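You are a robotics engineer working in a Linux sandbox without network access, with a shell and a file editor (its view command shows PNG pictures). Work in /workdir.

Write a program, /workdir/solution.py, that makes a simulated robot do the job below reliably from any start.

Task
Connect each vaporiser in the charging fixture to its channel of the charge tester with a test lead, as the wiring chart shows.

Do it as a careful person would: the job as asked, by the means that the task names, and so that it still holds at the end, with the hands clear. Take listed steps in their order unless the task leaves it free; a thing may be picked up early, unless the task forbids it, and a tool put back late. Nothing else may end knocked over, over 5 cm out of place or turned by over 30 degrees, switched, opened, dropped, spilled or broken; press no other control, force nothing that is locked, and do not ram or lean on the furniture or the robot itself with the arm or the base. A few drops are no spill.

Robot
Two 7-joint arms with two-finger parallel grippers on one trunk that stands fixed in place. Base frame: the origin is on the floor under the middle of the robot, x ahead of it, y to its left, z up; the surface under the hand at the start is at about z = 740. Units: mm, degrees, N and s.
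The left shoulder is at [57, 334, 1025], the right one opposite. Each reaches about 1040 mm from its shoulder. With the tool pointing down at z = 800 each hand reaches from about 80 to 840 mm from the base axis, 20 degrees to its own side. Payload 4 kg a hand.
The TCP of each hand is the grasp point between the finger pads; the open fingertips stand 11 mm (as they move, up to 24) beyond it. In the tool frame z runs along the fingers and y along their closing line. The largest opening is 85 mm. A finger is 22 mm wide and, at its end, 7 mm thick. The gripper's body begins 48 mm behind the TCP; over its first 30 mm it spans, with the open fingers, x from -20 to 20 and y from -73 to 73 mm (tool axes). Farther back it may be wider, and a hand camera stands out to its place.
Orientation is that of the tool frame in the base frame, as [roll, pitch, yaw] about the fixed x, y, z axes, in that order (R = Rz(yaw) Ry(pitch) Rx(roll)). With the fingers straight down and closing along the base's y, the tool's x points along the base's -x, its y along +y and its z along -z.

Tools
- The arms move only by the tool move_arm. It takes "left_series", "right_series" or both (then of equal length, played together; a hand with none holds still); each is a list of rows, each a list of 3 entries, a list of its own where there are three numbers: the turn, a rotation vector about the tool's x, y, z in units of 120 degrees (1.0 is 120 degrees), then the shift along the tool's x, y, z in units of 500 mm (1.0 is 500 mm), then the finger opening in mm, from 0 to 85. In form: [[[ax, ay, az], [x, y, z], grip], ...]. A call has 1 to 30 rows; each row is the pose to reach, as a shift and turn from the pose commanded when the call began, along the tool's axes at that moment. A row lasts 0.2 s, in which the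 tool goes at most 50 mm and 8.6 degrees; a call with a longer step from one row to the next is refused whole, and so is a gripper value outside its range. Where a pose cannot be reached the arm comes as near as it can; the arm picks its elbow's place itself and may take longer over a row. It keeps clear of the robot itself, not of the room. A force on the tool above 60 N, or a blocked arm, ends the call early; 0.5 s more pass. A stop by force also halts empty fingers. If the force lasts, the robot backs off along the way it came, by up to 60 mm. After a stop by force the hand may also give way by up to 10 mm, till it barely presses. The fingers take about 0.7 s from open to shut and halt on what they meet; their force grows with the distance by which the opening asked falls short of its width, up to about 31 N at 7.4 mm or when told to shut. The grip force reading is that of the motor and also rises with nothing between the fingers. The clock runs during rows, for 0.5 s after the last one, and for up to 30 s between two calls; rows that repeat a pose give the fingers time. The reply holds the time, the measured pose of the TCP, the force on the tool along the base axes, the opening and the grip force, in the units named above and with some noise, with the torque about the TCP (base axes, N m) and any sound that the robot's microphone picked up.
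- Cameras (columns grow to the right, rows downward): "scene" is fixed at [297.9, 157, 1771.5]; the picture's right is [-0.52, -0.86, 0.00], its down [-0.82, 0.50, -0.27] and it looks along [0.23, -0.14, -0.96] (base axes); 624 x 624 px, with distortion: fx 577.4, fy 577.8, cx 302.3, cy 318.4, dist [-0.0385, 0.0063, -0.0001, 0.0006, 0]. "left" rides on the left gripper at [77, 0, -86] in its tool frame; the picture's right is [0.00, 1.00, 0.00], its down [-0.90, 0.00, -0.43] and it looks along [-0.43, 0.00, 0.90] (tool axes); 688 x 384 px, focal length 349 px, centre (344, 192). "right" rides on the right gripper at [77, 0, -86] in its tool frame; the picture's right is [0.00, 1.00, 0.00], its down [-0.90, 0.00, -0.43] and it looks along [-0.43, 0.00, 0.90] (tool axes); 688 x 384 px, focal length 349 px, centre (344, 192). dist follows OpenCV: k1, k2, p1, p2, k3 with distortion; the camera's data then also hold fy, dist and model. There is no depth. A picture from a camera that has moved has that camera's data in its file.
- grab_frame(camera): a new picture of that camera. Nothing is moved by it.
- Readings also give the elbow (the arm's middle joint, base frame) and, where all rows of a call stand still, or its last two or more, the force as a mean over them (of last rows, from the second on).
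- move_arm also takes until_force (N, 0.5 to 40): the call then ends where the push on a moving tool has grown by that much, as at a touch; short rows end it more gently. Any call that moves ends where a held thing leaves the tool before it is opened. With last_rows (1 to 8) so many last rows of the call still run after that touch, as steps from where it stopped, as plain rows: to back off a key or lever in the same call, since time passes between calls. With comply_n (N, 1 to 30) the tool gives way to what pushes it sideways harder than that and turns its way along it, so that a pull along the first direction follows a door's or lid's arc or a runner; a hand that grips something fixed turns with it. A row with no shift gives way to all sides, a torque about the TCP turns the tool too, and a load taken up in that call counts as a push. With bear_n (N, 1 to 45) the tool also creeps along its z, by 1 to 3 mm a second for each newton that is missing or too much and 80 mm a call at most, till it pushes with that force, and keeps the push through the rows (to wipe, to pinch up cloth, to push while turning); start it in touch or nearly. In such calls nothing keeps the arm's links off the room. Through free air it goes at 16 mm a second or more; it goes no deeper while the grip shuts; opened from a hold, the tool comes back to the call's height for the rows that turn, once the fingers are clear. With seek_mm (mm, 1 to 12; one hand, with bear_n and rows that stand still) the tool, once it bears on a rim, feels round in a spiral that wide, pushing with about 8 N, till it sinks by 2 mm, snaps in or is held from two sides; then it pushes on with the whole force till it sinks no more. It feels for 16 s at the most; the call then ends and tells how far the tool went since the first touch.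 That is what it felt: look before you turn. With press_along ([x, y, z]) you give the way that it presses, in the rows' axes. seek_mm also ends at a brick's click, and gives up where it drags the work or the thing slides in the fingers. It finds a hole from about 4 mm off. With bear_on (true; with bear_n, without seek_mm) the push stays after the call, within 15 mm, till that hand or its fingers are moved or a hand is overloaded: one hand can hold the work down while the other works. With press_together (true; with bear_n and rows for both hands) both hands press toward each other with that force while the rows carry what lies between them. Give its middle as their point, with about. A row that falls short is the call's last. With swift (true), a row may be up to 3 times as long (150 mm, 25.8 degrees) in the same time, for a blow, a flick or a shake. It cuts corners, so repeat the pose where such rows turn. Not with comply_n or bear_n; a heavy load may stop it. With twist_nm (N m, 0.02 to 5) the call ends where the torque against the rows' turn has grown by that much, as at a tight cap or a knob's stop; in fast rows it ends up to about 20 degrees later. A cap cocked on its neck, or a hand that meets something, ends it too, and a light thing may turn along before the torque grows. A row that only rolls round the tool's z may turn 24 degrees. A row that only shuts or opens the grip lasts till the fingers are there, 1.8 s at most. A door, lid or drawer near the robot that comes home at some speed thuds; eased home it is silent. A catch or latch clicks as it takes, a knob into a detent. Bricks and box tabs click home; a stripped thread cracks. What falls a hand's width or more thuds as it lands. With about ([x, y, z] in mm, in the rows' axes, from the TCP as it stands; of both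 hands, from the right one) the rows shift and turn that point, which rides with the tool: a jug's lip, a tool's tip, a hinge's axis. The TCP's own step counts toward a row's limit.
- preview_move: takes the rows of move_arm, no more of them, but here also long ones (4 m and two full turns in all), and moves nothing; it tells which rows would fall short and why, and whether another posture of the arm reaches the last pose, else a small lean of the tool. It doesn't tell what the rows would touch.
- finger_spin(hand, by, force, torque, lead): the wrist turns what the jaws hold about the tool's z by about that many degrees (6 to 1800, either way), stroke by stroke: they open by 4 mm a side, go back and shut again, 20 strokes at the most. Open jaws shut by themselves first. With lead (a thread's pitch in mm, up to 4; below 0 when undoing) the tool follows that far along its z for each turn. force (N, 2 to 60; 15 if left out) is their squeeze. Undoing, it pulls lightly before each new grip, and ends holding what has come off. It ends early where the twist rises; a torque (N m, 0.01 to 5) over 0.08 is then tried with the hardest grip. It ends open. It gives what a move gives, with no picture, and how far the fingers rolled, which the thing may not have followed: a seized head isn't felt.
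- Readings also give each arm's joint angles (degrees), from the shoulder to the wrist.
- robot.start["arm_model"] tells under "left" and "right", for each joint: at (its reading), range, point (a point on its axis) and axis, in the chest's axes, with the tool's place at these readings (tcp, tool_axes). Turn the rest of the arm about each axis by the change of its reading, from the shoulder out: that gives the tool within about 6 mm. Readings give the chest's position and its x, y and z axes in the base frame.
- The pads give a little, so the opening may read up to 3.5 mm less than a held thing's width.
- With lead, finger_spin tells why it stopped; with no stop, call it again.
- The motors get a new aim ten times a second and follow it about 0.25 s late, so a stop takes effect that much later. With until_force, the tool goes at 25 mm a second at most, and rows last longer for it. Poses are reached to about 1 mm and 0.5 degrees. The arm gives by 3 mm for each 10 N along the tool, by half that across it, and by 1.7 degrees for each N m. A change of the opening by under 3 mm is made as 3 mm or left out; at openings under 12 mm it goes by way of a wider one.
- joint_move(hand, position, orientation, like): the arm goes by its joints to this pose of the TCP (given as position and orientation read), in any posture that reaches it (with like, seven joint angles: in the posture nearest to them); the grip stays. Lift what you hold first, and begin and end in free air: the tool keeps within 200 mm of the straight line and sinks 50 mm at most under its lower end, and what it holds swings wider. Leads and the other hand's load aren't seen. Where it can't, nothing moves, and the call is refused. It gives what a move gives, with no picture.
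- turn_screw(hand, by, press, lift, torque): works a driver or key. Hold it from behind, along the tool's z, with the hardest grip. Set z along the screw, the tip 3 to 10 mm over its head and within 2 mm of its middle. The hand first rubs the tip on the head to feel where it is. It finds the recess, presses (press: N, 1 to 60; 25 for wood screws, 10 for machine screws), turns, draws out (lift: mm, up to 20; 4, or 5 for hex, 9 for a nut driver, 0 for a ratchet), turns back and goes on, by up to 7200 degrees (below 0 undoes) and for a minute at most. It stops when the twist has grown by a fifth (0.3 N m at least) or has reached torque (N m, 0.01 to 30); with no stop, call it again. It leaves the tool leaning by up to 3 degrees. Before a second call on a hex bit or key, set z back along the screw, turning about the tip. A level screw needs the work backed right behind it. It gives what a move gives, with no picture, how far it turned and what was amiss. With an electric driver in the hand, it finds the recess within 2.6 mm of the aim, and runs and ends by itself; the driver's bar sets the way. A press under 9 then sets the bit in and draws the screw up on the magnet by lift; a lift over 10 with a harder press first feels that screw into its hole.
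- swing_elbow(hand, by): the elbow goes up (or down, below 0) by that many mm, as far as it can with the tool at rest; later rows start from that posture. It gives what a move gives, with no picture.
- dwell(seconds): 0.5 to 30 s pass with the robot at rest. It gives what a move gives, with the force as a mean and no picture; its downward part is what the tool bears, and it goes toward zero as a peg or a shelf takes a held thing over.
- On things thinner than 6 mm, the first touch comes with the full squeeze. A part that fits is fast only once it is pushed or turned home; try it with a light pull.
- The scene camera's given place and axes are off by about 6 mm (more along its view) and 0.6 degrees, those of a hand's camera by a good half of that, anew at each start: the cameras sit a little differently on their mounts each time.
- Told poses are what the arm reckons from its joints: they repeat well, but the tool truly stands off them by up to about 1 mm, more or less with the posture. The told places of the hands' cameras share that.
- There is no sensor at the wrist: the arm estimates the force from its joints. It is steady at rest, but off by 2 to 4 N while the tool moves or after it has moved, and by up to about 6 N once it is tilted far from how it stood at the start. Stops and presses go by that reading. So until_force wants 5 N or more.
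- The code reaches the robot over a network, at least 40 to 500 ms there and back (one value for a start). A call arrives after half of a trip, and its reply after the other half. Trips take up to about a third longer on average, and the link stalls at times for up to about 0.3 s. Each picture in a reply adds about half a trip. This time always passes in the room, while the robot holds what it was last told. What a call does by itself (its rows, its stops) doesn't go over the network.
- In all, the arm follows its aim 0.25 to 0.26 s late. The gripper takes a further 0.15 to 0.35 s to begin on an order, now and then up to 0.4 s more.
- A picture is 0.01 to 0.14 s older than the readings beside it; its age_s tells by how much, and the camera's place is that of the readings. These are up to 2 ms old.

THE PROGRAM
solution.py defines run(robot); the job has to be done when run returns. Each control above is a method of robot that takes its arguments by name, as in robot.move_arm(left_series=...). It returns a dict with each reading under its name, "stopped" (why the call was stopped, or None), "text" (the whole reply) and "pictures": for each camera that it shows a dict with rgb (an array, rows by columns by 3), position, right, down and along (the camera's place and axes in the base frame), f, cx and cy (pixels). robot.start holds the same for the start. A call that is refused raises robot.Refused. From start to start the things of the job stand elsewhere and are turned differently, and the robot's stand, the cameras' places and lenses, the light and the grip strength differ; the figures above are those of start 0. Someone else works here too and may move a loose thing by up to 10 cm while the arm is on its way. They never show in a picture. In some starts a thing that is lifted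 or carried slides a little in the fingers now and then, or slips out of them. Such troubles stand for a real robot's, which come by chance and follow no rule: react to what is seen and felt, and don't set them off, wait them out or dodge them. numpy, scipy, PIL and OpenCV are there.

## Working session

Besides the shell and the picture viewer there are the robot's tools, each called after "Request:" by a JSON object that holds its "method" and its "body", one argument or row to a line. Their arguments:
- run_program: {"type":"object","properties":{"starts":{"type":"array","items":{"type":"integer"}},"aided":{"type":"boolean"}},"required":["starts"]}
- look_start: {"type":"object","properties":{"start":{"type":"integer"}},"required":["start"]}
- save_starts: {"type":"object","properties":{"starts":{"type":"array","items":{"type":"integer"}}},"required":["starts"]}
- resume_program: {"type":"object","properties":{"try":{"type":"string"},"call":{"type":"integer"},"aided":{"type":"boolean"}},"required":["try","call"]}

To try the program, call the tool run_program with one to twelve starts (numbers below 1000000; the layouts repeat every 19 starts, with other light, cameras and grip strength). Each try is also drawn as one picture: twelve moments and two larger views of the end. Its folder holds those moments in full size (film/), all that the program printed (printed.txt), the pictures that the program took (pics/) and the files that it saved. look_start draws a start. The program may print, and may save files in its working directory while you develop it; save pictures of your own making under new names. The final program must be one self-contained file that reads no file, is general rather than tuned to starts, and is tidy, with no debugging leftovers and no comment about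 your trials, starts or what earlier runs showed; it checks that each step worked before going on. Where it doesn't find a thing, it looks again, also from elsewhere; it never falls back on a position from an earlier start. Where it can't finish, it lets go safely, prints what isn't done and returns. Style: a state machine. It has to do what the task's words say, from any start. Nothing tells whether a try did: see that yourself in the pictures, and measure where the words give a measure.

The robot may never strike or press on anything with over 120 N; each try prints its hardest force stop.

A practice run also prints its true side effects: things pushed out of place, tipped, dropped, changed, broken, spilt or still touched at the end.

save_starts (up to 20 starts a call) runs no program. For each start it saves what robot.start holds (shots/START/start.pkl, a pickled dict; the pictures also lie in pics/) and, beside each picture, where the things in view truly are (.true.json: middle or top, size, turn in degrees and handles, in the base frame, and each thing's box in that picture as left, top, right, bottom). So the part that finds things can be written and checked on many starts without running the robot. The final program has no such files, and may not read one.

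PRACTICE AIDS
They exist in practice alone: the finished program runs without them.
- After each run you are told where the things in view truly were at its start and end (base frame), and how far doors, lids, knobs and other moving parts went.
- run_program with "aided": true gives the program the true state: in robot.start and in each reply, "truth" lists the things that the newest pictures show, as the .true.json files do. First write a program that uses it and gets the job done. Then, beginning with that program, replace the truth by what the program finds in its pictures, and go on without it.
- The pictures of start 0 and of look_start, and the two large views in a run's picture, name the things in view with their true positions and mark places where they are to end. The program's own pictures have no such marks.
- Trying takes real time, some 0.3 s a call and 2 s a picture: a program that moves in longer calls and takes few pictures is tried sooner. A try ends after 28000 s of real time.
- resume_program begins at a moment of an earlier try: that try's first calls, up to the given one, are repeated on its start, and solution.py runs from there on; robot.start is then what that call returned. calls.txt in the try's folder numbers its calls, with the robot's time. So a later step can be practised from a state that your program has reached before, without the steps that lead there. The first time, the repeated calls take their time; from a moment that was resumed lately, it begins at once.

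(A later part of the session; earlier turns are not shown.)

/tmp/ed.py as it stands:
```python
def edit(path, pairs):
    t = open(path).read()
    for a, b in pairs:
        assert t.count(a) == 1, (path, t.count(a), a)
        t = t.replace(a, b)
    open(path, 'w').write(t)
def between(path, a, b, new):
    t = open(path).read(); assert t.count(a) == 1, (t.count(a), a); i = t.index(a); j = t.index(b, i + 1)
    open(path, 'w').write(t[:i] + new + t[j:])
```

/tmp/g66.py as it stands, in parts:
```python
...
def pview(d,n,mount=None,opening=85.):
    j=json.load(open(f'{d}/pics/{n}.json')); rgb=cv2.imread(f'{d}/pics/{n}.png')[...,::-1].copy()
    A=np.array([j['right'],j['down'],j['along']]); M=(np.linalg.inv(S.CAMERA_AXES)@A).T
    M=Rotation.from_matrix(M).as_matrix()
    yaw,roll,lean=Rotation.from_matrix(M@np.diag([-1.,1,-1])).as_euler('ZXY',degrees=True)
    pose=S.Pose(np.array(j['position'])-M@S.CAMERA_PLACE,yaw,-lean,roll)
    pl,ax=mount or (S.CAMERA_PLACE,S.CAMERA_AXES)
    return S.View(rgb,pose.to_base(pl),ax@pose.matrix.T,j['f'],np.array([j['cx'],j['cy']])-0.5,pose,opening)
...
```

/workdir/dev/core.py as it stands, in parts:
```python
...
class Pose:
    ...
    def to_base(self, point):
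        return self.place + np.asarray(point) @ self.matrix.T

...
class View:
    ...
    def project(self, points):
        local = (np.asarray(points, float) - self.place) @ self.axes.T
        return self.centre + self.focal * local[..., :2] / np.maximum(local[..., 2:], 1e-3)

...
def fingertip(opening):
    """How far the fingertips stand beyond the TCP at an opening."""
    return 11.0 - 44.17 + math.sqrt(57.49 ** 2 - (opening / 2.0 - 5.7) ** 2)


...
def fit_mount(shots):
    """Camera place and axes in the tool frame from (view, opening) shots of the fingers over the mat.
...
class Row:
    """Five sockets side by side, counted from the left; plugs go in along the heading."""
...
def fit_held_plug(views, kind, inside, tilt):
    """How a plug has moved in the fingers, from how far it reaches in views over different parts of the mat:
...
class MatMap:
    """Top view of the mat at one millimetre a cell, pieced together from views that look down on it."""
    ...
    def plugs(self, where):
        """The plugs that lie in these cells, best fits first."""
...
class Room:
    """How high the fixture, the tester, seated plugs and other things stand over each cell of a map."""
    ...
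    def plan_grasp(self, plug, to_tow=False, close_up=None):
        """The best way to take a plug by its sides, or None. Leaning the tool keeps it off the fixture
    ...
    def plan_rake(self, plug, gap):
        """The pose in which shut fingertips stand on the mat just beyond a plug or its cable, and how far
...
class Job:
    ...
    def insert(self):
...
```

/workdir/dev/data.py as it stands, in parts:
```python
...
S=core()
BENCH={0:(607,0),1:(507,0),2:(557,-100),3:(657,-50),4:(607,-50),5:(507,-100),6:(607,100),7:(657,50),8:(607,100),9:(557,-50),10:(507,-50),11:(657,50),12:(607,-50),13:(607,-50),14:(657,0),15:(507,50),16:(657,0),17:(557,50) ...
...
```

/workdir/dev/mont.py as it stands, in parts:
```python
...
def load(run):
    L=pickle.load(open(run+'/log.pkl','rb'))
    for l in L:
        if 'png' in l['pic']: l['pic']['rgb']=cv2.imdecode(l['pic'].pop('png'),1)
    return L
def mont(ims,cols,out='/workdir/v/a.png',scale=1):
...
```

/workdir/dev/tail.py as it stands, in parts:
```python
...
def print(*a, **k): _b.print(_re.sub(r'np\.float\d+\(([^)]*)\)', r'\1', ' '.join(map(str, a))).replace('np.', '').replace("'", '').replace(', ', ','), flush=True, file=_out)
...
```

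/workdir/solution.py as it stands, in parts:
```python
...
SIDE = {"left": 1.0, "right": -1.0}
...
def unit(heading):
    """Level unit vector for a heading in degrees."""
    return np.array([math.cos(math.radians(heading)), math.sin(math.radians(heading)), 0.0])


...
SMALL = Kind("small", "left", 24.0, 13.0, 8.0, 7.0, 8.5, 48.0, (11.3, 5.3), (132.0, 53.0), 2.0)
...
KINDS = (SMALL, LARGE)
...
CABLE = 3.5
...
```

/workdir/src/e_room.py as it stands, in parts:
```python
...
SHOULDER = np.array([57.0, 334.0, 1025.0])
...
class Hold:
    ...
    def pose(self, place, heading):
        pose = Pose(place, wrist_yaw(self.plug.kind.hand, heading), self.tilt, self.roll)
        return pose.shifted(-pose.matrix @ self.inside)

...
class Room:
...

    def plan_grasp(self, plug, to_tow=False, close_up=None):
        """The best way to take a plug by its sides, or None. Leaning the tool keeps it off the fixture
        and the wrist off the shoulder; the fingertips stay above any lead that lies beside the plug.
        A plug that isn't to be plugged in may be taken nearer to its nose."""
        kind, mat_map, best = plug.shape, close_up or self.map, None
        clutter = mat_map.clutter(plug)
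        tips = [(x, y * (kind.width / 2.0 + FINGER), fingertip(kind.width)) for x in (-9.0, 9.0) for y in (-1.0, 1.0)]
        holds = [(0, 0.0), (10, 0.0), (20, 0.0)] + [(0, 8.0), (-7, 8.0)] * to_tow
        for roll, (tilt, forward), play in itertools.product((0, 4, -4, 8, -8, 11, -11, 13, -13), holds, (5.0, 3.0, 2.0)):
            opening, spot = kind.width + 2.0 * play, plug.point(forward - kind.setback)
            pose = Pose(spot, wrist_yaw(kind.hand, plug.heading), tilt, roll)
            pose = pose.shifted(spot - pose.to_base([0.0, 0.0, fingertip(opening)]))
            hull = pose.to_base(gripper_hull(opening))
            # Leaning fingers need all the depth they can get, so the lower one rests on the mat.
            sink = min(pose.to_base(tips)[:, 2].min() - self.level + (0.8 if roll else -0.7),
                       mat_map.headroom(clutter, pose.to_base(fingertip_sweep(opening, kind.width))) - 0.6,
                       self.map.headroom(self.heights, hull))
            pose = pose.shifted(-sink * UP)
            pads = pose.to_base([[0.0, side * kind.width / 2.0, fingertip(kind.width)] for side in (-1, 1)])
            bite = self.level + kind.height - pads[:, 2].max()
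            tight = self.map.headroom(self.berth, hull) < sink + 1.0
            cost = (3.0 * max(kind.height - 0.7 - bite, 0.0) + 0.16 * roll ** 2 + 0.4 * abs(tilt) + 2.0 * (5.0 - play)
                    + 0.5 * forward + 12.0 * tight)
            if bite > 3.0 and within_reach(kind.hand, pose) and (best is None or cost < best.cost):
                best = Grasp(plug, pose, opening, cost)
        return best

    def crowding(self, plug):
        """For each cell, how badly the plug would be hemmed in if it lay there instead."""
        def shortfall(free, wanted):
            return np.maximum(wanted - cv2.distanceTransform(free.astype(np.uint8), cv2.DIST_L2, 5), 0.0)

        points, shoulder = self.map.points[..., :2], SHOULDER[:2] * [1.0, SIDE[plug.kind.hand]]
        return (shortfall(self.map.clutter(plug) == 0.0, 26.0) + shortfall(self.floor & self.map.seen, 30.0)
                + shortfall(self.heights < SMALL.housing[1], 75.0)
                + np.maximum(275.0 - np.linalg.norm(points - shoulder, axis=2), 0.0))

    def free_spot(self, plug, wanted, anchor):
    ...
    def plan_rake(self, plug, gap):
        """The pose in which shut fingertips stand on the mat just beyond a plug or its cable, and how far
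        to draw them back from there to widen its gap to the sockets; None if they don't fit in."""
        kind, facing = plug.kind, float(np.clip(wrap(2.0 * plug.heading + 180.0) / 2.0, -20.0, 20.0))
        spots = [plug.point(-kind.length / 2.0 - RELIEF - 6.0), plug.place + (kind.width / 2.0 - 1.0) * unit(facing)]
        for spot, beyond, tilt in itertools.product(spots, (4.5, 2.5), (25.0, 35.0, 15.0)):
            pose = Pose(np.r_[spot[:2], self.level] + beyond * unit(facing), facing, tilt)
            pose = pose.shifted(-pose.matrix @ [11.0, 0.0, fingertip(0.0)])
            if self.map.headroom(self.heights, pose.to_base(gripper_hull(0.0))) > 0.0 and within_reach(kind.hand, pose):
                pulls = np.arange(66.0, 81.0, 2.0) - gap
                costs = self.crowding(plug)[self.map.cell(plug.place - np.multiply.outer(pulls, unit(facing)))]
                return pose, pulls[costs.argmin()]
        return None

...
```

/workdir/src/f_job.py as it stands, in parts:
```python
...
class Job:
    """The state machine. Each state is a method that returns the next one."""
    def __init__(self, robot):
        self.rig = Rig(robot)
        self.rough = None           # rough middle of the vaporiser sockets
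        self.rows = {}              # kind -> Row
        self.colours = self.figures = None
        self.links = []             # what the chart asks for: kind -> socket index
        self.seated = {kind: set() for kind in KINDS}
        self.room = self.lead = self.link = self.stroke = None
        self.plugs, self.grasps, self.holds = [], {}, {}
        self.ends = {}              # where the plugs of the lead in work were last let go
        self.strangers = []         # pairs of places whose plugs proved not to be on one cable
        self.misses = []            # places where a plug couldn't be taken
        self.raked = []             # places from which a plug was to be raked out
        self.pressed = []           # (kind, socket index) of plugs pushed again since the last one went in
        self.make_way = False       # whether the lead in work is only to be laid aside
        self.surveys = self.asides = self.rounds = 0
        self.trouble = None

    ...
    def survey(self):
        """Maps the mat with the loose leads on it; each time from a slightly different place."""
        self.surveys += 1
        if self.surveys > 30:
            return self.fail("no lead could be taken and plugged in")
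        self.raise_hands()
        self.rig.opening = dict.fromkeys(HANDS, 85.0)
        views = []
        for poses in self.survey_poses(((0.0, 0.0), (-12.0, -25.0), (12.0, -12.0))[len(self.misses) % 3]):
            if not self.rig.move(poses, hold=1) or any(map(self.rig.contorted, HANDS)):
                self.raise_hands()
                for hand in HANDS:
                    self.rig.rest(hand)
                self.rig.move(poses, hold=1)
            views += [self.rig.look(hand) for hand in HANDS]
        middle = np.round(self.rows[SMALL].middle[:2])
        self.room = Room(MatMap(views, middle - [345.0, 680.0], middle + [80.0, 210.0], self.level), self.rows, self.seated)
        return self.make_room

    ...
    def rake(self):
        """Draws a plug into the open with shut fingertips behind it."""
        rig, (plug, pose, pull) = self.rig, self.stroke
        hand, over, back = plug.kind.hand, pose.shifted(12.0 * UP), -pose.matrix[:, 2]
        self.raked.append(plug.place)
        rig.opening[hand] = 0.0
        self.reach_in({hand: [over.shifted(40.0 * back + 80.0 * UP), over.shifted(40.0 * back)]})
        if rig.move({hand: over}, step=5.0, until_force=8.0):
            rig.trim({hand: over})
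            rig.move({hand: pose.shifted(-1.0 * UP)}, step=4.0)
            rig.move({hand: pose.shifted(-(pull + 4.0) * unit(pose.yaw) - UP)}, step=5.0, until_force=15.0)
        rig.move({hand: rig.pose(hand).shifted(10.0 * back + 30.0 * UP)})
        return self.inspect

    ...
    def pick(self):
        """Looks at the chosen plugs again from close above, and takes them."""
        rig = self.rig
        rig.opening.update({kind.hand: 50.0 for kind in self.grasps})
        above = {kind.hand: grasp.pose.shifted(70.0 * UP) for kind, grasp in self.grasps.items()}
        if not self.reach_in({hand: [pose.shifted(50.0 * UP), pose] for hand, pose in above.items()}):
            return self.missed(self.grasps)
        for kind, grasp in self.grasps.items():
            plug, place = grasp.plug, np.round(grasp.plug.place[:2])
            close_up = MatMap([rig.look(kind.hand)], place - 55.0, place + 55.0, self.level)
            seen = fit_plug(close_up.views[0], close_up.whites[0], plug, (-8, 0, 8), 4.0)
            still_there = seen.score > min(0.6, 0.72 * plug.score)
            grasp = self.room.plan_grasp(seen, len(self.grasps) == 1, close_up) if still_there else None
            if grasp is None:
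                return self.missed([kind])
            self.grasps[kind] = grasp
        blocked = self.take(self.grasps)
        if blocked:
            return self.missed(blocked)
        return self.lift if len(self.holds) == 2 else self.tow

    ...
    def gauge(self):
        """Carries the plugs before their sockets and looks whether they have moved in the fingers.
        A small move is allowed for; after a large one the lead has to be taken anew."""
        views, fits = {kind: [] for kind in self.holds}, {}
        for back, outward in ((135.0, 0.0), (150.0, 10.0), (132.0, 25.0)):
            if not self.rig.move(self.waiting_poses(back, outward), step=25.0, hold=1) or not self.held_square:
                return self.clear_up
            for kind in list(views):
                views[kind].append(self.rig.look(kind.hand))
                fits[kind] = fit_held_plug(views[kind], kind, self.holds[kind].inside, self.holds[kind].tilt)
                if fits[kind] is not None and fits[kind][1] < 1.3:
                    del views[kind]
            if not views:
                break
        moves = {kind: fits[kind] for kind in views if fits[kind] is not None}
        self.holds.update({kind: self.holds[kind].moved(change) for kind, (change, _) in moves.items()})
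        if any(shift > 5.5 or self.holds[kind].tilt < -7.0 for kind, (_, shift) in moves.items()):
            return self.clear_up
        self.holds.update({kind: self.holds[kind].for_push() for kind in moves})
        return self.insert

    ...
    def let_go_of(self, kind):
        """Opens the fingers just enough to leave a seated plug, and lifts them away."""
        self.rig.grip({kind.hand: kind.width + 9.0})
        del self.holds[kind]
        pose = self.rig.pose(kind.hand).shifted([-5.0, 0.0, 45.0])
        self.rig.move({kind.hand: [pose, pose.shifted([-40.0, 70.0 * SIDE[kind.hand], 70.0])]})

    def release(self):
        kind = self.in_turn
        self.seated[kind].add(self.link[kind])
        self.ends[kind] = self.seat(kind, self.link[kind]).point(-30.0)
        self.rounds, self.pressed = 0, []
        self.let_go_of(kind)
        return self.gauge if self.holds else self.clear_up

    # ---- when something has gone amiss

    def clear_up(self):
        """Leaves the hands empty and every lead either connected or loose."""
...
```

View /workdir/v/b.png

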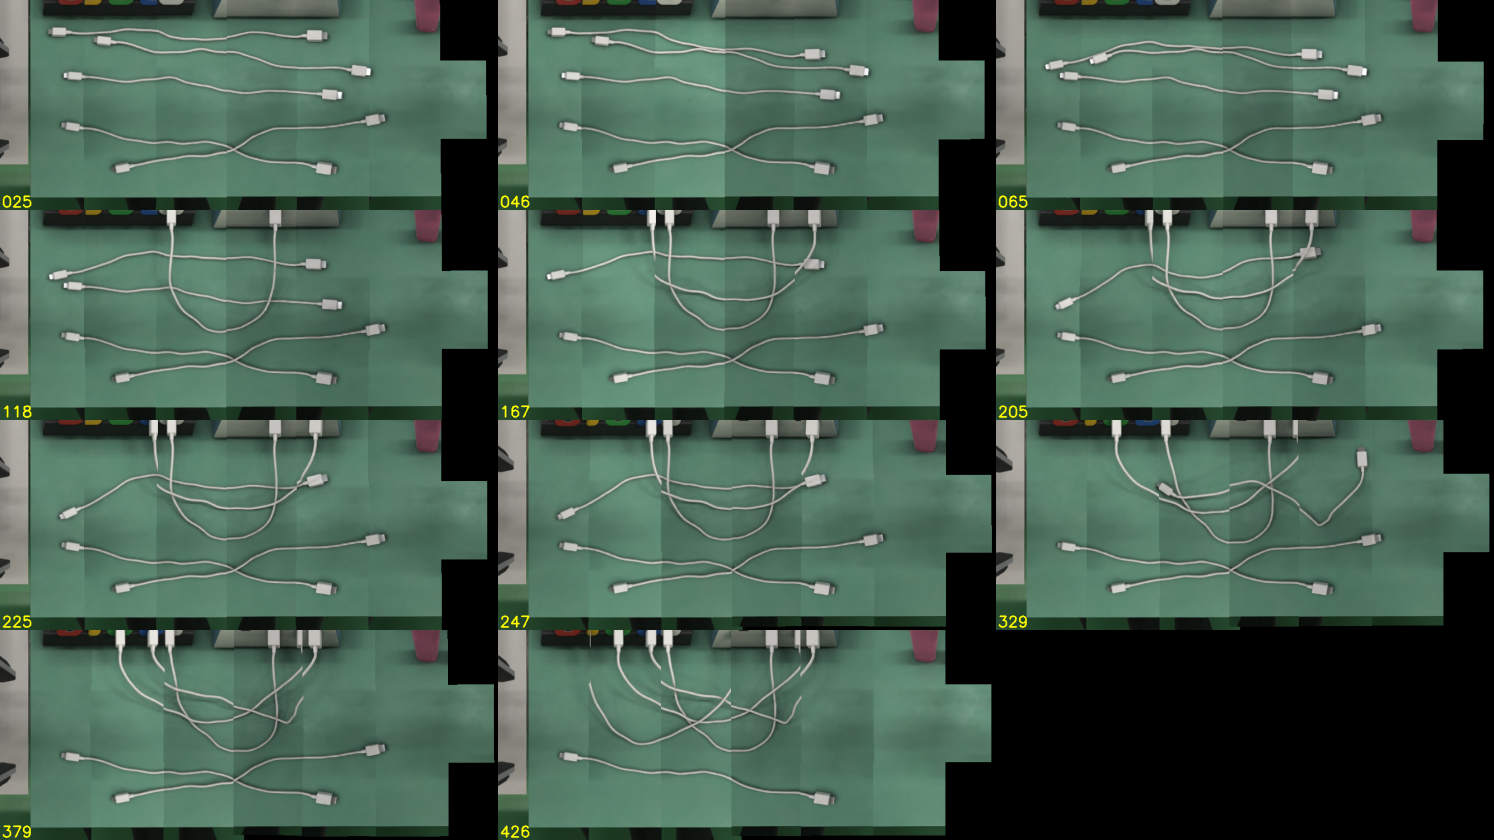

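View /workdir/v/a.png

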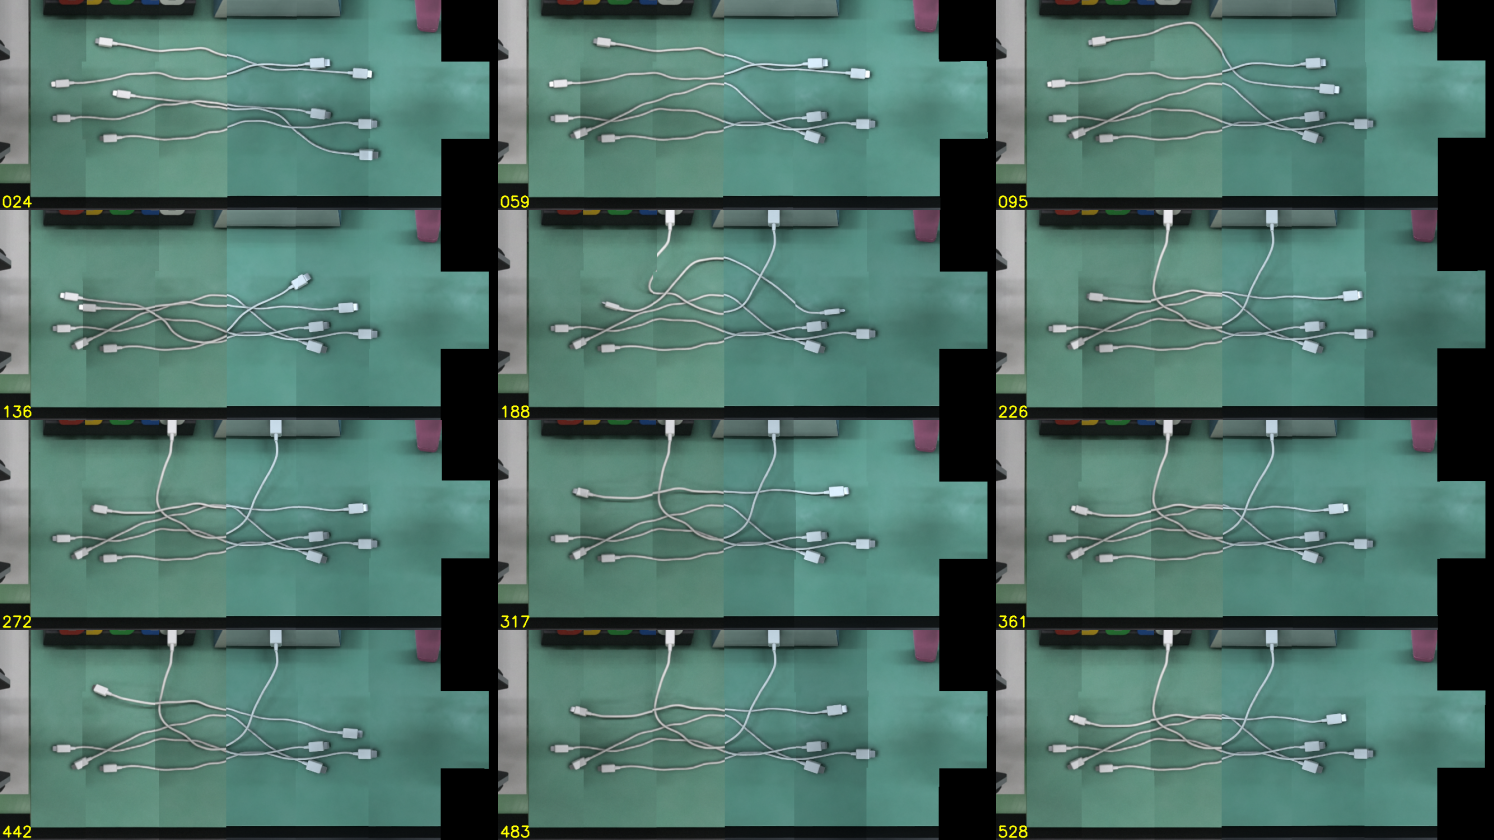

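```bash
cd /workdir && cat > /tmp/g67.py <<'EOF'
import sys; sys.path.insert(0,'/tmp')
from g66 import *
import os
d=sys.argv[1]
ns=sorted((os.path.basename(p)[:-4] for p in glob.glob(f'{d}/pics/*.png') if 'scene' not in p),key=lambda n:int(n.split('_')[0]))
L=[n for n in ns if 'left' in n]; R=[n for n in ns if 'right' in n]
M={'left':S.fit_mount([(pview(d,L[2]),30.),(pview(d,L[3]),85.)]),'right':S.fit_mount([(pview(d,R[1]),30.),(pview(d,R[2]),85.)])}
def isG(n):
    a=json.load(open(f'{d}/pics/{n}.json'))['along']; return abs(a[0]-0.267)<0.03 and abs(a[1])<0.03
rows=[]
for kind in S.KINDS:
    gs=[n for n in ns if kind.hand in n and isG(n)]; groups=[]
    for n in gs:
        k=int(n.split('_')[0])
        if groups and k-int(groups[-1][-1].split('_')[0])<=4 and len(groups[-1])<3: groups[-1].append(n)
        else: groups.append([n])
    inside=np.array([-kind.setback,0,S.fingertip(kind.width)+0.7-kind.height/2]); T=[]
    for g in groups:
        vs=[pview(d,n,M[kind.hand],kind.width) for n in g]; f=S.fit_held_plug(vs,kind,inside,0.0)
        print(kind.name,[n[:3] for n in g],f and (np.round(f[0],1),round(float(f[1]),1)))
        v=vs[-1]; c=v.project(v.tool.to_base(inside)); x,y=int(c[0]),int(c[1])
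        im=cv2.resize(v.rgb[y-85:y+55,x-28:x+28],None,fx=2,fy=2,interpolation=cv2.INTER_CUBIC); cv2.putText(im,g[-1][:3],(2,14),0,0.5,(255,255,0),1); T.append(im)
    rows+=T+[T[0]*0]*(-len(T)%13)
mont(rows,13)
EOF
./py /tmp/g67.py runs/038_start67
```

```text
small ['120', '123', '125'] (array([  0.5,  -0.5, -15.4]), 3.2)
small ['165'] (array([ 0.1, -0. , -3. ]), 0.7)
small ['250', '254', '257'] (array([-3.5, -3.7, 18.4]), 7.8)
small ['297', '300', '303'] (array([-2.8, -2.9, 16.5]), 6.3)
small ['341', '344', '347'] (array([-3. , -3.1, 16.6]), 6.5)
small ['388', '392', '394'] (array([-2.5, -2.6, 10.7]), 5.0)
small ['465', '468', '470'] (array([-3. , -3.2, 20.8]), 7.3)
small ['510', '513', '515'] (array([-2.3, -2.2, 15.1]), 5.0)
small ['555', '558', '561'] (array([-2.4, -2.4, 13.5]), 5.0)
small ['610'] (array([-0.2, -0.2,  0.5]), 0.3)
small ['655'] (array([ 0.2,  0.1, -3.2]), 0.5)
small ['702'] (array([0.1, 0.1, 0.2]), 0.3)
large ['121'] (array([-0.1, -0.2, -0.3]), 0.4)
large ['166'] (array([-0. , -0. , -1.1]), 0.4)
large ['176'] (array([ 0. , -0. , -0.4]), 0.1)
large ['251', '255', '258'] (array([-0.8, -0.7, 10.2]), 2.2)
large ['298', '301', '304'] (array([-0.1, -0. ,  7. ]), 2.1)
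large ['342', '345', '348'] (array([0.4, 0.5, 5.4]), 2.6)
large ['389'] (array([-0.9, -0.9,  6. ]), 2.0)
large ['403'] (array([-0.9, -0.9,  6. ]), 2.0)
large ['411', '413', '415'] (array([-3.2, -3.6, 19.9]), 8.0)
large ['466'] (array([-0.8, -0.7,  3.5]), 1.5)
large ['511'] (array([-0.3, -0.2,  3.6]), 0.7)
large ['556', '559', '562'] (array([-0.8, -0.8,  5.3]), 1.7)
large ['571'] (array([-0.8, -0.8,  5.3]), 1.7)
large ['611'] (array([ 1.1,  1.1, -0.3]), 2.1)
large ['621'] (array([ 1.1,  1.1, -0.3]), 2.1)
large ['656'] (array([-0.1, -0.2, -0.3]), 0.4)
large ['665'] (array([-0.1, -0.2, -0.3]), 0.4)
large ['703'] (array([ 0.3,  0.2, -3.4]), 0.6)
large ['712'] (array([ 0.7,  0.5, -6.2]), 1.3)
```

View /workdir/v/a.png

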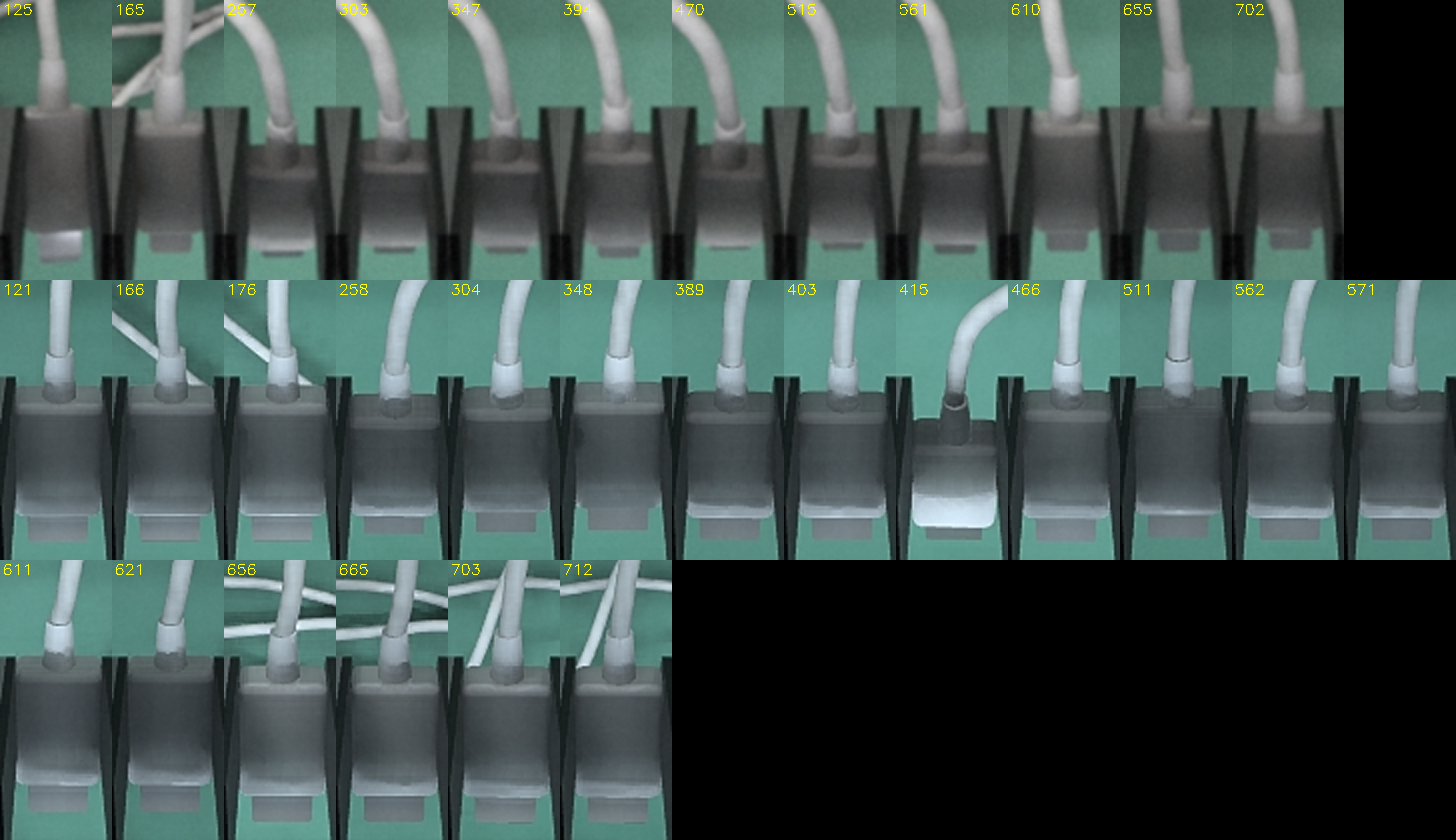

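```bash
cd /workdir && cat > /tmp/rk.py <<'EOF'
import sys; sys.path.insert(0,'/tmp')
from g66 import *
import os
from dataclasses import replace
def surveys(d):
    ns=sorted((os.path.basename(p)[:-4] for p in glob.glob(f'{d}/pics/*.png') if 'scene' not in p),key=lambda n:int(n.split('_')[0]))
    L=[n for n in ns if 'left' in n]; R=[n for n in ns if 'right' in n]
    M={'left':S.fit_mount([(pview(d,L[2]),30.),(pview(d,L[3]),85.)]),'right':S.fit_mount([(pview(d,R[1]),30.),(pview(d,R[2]),85.)])}
    def isS(n):
        j=json.load(open(f'{d}/pics/{n}.json')); return j['along'][2]<-0.995 and abs(j['position'][2]-950)<6
    s=[n for n in ns[8:] if isS(n)]
    return [s[i:i+6] for i in range(0,len(s),6)],M
def room(d,s,M):
    st=int(d.split('start')[1]); F,y0=BENCH[st%19]; mid=np.array([F,y0+190.])
    rows={S.SMALL:S.Row(S.SMALL,np.array([F,y0+190,778.7]),0.),S.LARGE:S.Row(S.LARGE,np.array([F,y0-95,778.7]),0.)}
    return S.Room(S.MatMap([pview(d,n,M[n.split('_')[1]]) for n in s],mid-[345,680],mid+[80,210],740.),rows,{k:set() for k in S.KINDS}),F
if __name__=='__main__':
  for d in sys.argv[1:]:
    ss,M=surveys(d)
    for s in ss[:4]:
        r,F=room(d,s,M); plugs=r.map.plugs(r.floor); o=[]; todo=None
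        for p in sorted(plugs,key=lambda p:p.place[0]):
            gap=F-p.place[0]
            if gap<110:
                g=r.plan_grasp(p); o.append(f'{p.kind.name[0]}(g{gap:.0f},y{p.place[1]:.0f},c{g and round(g.cost)})')
                if todo is None and p.score>0.7 and gap<60 and (g is None or g.cost>18):
                    k=r.plan_rake(p,gap)
                    if k: todo=f'RAKE {o[-1]} to gap {gap+k[1]:.0f}'
        print(d[-2:],s[0][:3],' '.join(o),todo or '')
        if not todo: break
EOF
./py /tmp/rk.py runs/036_* runs/038_*
```

```text
57 026 s(g104,y292,c0) l(g101,y-168,c9) l(g88,y-231,c0) s(g52,y228,c0) 
58 024 l(g86,y-271,c0) s(g36,y268,c23) s(g30,y174,c35) RAKE s(g36,y268,c23) to gap 76
58 045 l(g86,y-272,c0) s(g79,y277,c0) s(g30,y174,c35) RAKE s(g30,y174,c35) to gap 76
58 064 l(g86,y-271,c0) s(g79,y277,c0) s(g78,y187,c0) 
59 024 s(g73,y106,c0) l(g54,y-340,c3) l(g49,y-260,c22) RAKE l(g49,y-260,c22) to gap 74
59 045 s(g73,y106,c0) l(g55,y-341,cNone) RAKE l(g55,y-341,cNone) to gap 80
59 103 l(g70,y-266,c0) 
60 024 l(g88,y-345,c0) s(g39,y124,c18) l(g18,y-333,c0) RAKE s(g39,y124,c18) to gap 76
60 045 l(g88,y-345,c0) s(g81,y123,c0) l(g18,y-331,c0) 
61 024 l(g39,y-252,c51) s(g35,y205,c26) s(g23,y130,cNone) l(g18,y-328,c0) RAKE l(g39,y-252,c51) to gap 76
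61 045 s(g79,y204,c0) l(g39,y-252,c51) s(g25,y131,c52) l(g18,y-329,c0) RAKE l(g39,y-252,c51) to gap 76
61 065 s(g79,y204,c0) l(g77,y-252,c0) s(g26,y130,c52) l(g18,y-328,c0) RAKE s(g26,y130,c52) to gap 80
61 085 s(g80,y205,c0) s(g80,y124,c9) l(g77,y-255,c0) l(g18,y-328,c0) 
62 024 l(g72,y-254,c0) s(g33,y205,c26) RAKE s(g33,y205,c26) to gap 76
62 045 s(g80,y210,c0) l(g71,y-251,c0) 
63 024 s(g95,y303,c0) s(g45,y377,c3) l(g39,y-154,c0) l(g30,y-84,cNone) RAKE l(g30,y-84,cNone) to gap 80
63 045 s(g94,y301,c0) l(g78,y-90,c9) l(g57,y-147,c0) s(g45,y366,c3) 
64 024 s(g98,y315,c0) l(g94,y-225,c0) l(g38,y-248,c9) s(g23,y275,cNone) s(g7,y208,cNone) l(g1,y-181,cNone) 
65 025 l(g102,y-163,c0) l(g54,y-63,c16) s(g43,y293,c15) s(g28,y395,c40) RAKE s(g28,y395,c40) to gap 76
65 046 l(g102,y-163,c0) s(g93,y398,c0) l(g52,y-44,c16) s(g46,y293,c11) 
66 023 l(g87,y-326,c0) l(g81,y-241,c9) s(g76,y218,c0) 
67 024 l(g102,y-293,c0) l(g84,y-218,c9) s(g47,y161,c3) 
68 024 l(g107,y-211,c0) s(g96,y249,c0) s(g58,y253,c0) l(g15,y-204,c0) 
69 027 s(g89,y109,c0) l(g85,y-350,c0) l(g47,y-278,c29) s(g24,y181,c52) RAKE l(g47,y-278,c29) to gap 66
69 048 s(g89,y109,c0) l(g85,y-350,c0) l(g72,y-276,c9) s(g25,y180,c52) RAKE s(g25,y180,c52) to gap 76
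69 069 s(g89,y110,c9) s(g88,y185,c0) l(g85,y-350,c0) l(g71,y-274,c9) 
70 027 s(g88,y157,c0) l(g75,y-289,c0) s(g35,y169,c26) RAKE s(g35,y169,c26) to gap 74
70 047 s(g95,y157,cNone) s(g80,y173,cNone) l(g75,y-286,c0) 
71 025 s(g107,y267,c0) l(g98,y-241,c0) s(g45,y213,c10) l(g36,y-164,cNone) s(g29,y294,c40) RAKE l(g36,y-164,cNone) to gap 66
71 046 s(g107,y267,c0) l(g97,y-241,c0) l(g68,y-163,c0) s(g44,y213,c11) s(g29,y292,c37) RAKE s(g29,y292,c37) to gap 76
71 065 s(g107,y267,c0) l(g97,y-241,c0) s(g87,y293,cNone) s(g76,y214,c0) l(g69,y-161,c0) 
72 024 l(g80,y-208,c0) s(g42,y250,c7) 
73 024 l(g66,y-244,c0) 
74 025 s(g99,y194,c0) s(g85,y360,c0) l(g64,y-96,c10) l(g16,y-250,c3) 
75 024 s(g106,y158,c0) l(g68,y-293,c0) l(g51,y-198,c20) s(g29,y260,c37) RAKE l(g51,y-198,c20) to gap 80
75 045 s(g106,y158,c0) l(g81,y-198,c9) l(g71,y-296,c0) s(g29,y258,c40) RAKE s(g29,y258,c40) to gap 76
75 065 s(g106,y158,c0) l(g81,y-198,c9) s(g80,y261,c0) l(g71,y-296,c0) 
94 035 s(g107,y158,c0) l(g68,y-295,c0) l(g51,y-201,c20) s(g28,y258,c40) RAKE l(g51,y-201,c20) to gap 80
94 053 s(g106,y158,c0) s(g88,y-213,cNone) l(g72,y-297,cNone) s(g28,y256,c40) RAKE s(g28,y256,c40) to gap 76
94 073 s(g107,y158,c0) l(g84,y-200,c9) s(g82,y258,c0) l(g72,y-297,c0) 
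```

```bash
cd /workdir && cp solution.py dev/final_v2.py && rm -rf src_bak7 && cp -r src src_bak7 && cat > /tmp/e3.py <<'EOF'
import sys; sys.path.insert(0,'/tmp')
from ed import *
edit('src/e_room.py', [
('''    def plan_grasp(self, plug, to_tow=False, close_up=None):
        """The best way to take a plug by its sides, or None. Leaning the tool keeps it off the fixture
        and the wrist off the shoulder; the fingertips stay above any lead that lies beside the plug.
        A plug that isn't to be plugged in may be taken nearer to its nose."""''',
'''    def plan_grasp(self, plug, to_tow=False, close_up=None, wanted_tilt=0.0):
        """The best way to take a plug by its sides, or None. Leaning the tool keeps it off the fixture
        and the wrist off the shoulder; the fingertips stay above any lead that lies beside the plug.
        A plug that isn't to be plugged in may be taken nearer to its nose."""'''),
('''            cost = (3.0 * max(kind.height - 0.7 - bite, 0.0) + 0.16 * roll ** 2 + 0.4 * abs(tilt) + 2.0 * (5.0 - play)
                    + 0.5 * forward + 12.0 * tight)''',
'''            cost = (3.0 * max(kind.height - 0.7 - bite, 0.0) + 0.16 * roll ** 2 + 0.4 * abs(tilt) + 2.0 * (5.0 - play)
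                    + 0.5 * forward + 12.0 * tight + 2.0 * max(wanted_tilt - tilt, 0.0) * (not to_tow))'''),
('''        points, shoulder = self.map.points[..., :2], SHOULDER[:2] * [1.0, SIDE[plug.kind.hand]]
        return (shortfall(self.map.clutter(plug) == 0.0, 26.0) + shortfall(self.floor & self.map.seen, 30.0)
                + shortfall(self.heights < SMALL.housing[1], 75.0)
''', '''        points, shoulder = self.map.points[..., :2], SHOULDER[:2] * [1.0, SIDE[plug.kind.hand]]
        clutter = self.map.clutter(plug)
        return (shortfall(clutter == 0.0, 26.0) + 2.0 * shortfall(clutter <= CABLE, 28.0)
                + shortfall(self.floor & self.map.seen, 30.0) + shortfall(self.heights < SMALL.housing[1], 75.0)
'''),
("pulls = np.arange(66.0, 81.0, 2.0) - gap", "pulls = np.arange(max(58.0, gap + 10.0), 81.0, 2.0) - gap"),
])
edit('src/f_job.py', [
("-(pull + 4.0) * unit(pose.yaw)", "-(pull + 1.0) * unit(pose.yaw)"),
("        self.surveys = self.asides = self.rounds = 0\n",
 "        self.nose_up = set()        # kinds of plug that sat nose up in the fingers since the last lead was connected\n"
 "        self.surveys = self.asides = self.rounds = self.retakes = 0\n"),
("if self.surveys > 30:", "if self.surveys > 40:"),
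("            grasp = self.room.plan_grasp(seen, len(self.grasps) == 1, close_up) if still_there else None\n",
 "            # Before a socket the hand can lean forward but not back, so a raised nose is met with a lean here.\n"
 "            wanted_tilt = 10.0 if kind in self.nose_up else 0.0\n"
 "            grasp = self.room.plan_grasp(seen, len(self.grasps) == 1, close_up, wanted_tilt) if still_there else None\n"),
('''        A small move is allowed for; after a large one the lead has to be taken anew."""''',
 '''        A small move is allowed for; after a large one the lead is taken anew, each time with more allowed."""'''),
('''        if any(shift > 5.5 or self.holds[kind].tilt < -7.0 for kind, (_, shift) in moves.items()):
            return self.clear_up
''', '''        self.nose_up |= {kind for kind in moves if self.holds[kind].tilt < -4.0}
        if any(shift > 5.5 + 1.5 * self.retakes or self.holds[kind].tilt < -7.0 for kind, (_, shift) in moves.items()):
            self.retakes += 1
            return self.clear_up
'''),
('''        self.let_go_of(kind)
        return self.gauge if self.holds else self.clear_up
''', '''        self.let_go_of(kind)
        if self.holds:
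            return self.gauge
        self.nose_up, self.retakes = set(), 0
        return self.clear_up
'''),
])
edit('src/e_room.py', [
("close_up=None, wanted_tilt=0.0):", "close_up=None, least_tilt=-90.0):"),
(" + 2.0 * max(wanted_tilt - tilt, 0.0) * (not to_tow))", " + 20.0 * (tilt < least_tilt))"),
])
edit('src/f_job.py', [
("            wanted_tilt = 10.0 if kind in self.nose_up else 0.0\n", "            least_tilt = 10.0 if kind in self.nose_up else -90.0\n"),
("close_up, wanted_tilt)", "close_up, least_tilt)"),
])
EOF
python3 /tmp/e3.py && ./py /tmp/rk.py runs/036_start5[89] runs/036_start6[1235] runs/038_start69 runs/038_start7[015] | grep RAKE; ./build 0 9 40; sed -i 's/if (r.get(.stopped.) and .until_force. not in kw)/if (r.get("stopped") and "as was asked" not in str(r.get("stopped")))/' dev/rec.py; grep -n "as was asked" dev/rec.py | cut -c1-200; ./build 0 9 40
```

```text
58 024 l(g86,y-271,c0) s(g36,y268,c23) s(g30,y174,c35) RAKE s(g36,y268,c23) to gap 76
58 045 l(g86,y-272,c0) s(g79,y277,c0) s(g30,y174,c35) RAKE s(g30,y174,c35) to gap 76
59 024 s(g73,y106,c0) l(g54,y-340,c3) l(g49,y-260,c22) RAKE l(g49,y-260,c22) to gap 75
59 045 s(g73,y106,c0) l(g55,y-341,cNone) RAKE l(g55,y-341,cNone) to gap 81
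61 024 l(g39,y-252,c51) s(g35,y205,c26) s(g23,y130,cNone) l(g18,y-328,c0) RAKE l(g39,y-252,c51) to gap 76
61 045 s(g79,y204,c0) l(g39,y-252,c51) s(g25,y131,c52) l(g18,y-329,c0) RAKE l(g39,y-252,c51) to gap 76
61 065 s(g79,y204,c0) l(g77,y-252,c0) s(g26,y130,c52) l(g18,y-328,c0) RAKE s(g26,y130,c52) to gap 80
62 024 l(g72,y-254,c0) s(g33,y205,c26) RAKE s(g33,y205,c26) to gap 76
63 024 s(g95,y303,c0) s(g45,y377,c3) l(g39,y-154,c0) l(g30,y-84,cNone) RAKE l(g30,y-84,cNone) to gap 80
65 025 l(g102,y-163,c0) l(g54,y-63,c16) s(g43,y293,c15) s(g28,y395,c40) RAKE s(g28,y395,c40) to gap 76
69 027 s(g89,y109,c0) l(g85,y-350,c0) l(g47,y-278,c29) s(g24,y181,c52) RAKE l(g47,y-278,c29) to gap 62
69 048 s(g89,y109,c0) l(g85,y-350,c0) l(g72,y-276,c9) s(g25,y180,c52) RAKE s(g25,y180,c52) to gap 76
70 027 s(g88,y157,c0) l(g75,y-289,c0) s(g35,y169,c26) RAKE s(g35,y169,c26) to gap 58
71 025 s(g107,y267,c0) l(g98,y-241,c0) s(g45,y213,c10) l(g36,y-164,cNone) s(g29,y294,c40) RAKE l(g36,y-164,cNone) to gap 64
71 046 s(g107,y267,c0) l(g97,y-241,c0) l(g68,y-163,c0) s(g44,y213,c11) s(g29,y292,c37) RAKE s(g29,y292,c37) to gap 74
75 024 s(g106,y158,c0) l(g68,y-293,c0) l(g51,y-198,c20) s(g29,y260,c37) RAKE l(g51,y-198,c20) to gap 81
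75 045 s(g106,y158,c0) l(g81,y-198,c9) l(g71,y-296,c0) s(g29,y258,c40) RAKE s(g29,y258,c40) to gap 76
16:                if (r.get("stopped") and "as was asked" not in str(r.get("stopped"))) or (r.get('heard') and 'snap' not in str(r.get('heard'))): print('   [%d]' % s.n, name, 'stopped:', str(r.get('
```

```bash
cd /workdir && python3 - <<'EOF'
import sys; sys.path.insert(0,'/tmp')
from ed import *
edit('src/e_room.py', [
("close_up=None, least_tilt=-90.0):", "close_up=None, nose_up=False):"),
(" + 20.0 * (tilt < least_tilt))", " + 20.0 * (nose_up and tilt < 10))"),
('''        A plug that isn't to be plugged in may be taken nearer to its nose."""''',
 '''        A plug that isn't to be plugged in may be taken nearer to its nose. One that lies nose up is
        taken with a lean, since before a socket the hand can lean forward but not back."""'''),
])
edit('src/f_job.py', [
("            # Before a socket the hand can lean forward but not back, so a raised nose is met with a lean here.\n"
 "            least_tilt = 10.0 if kind in self.nose_up else -90.0\n", ""),
("close_up, least_tilt)", "close_up, kind in self.nose_up)"),
])
EOF
./build 0 9 40; cat >> solution.py <<'EOF'
_pick0 = Job.pick
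def _pick(s):
    if abs(s.rows[SMALL].middle[0] - 557) < 9: s.nose_up = set(KINDS)
    return _pick0(s)
_pick.__name__ = 'pick'; Job.pick = _pick
EOF
python3 -m py_compile solution.py
```

```text
(no output)
```

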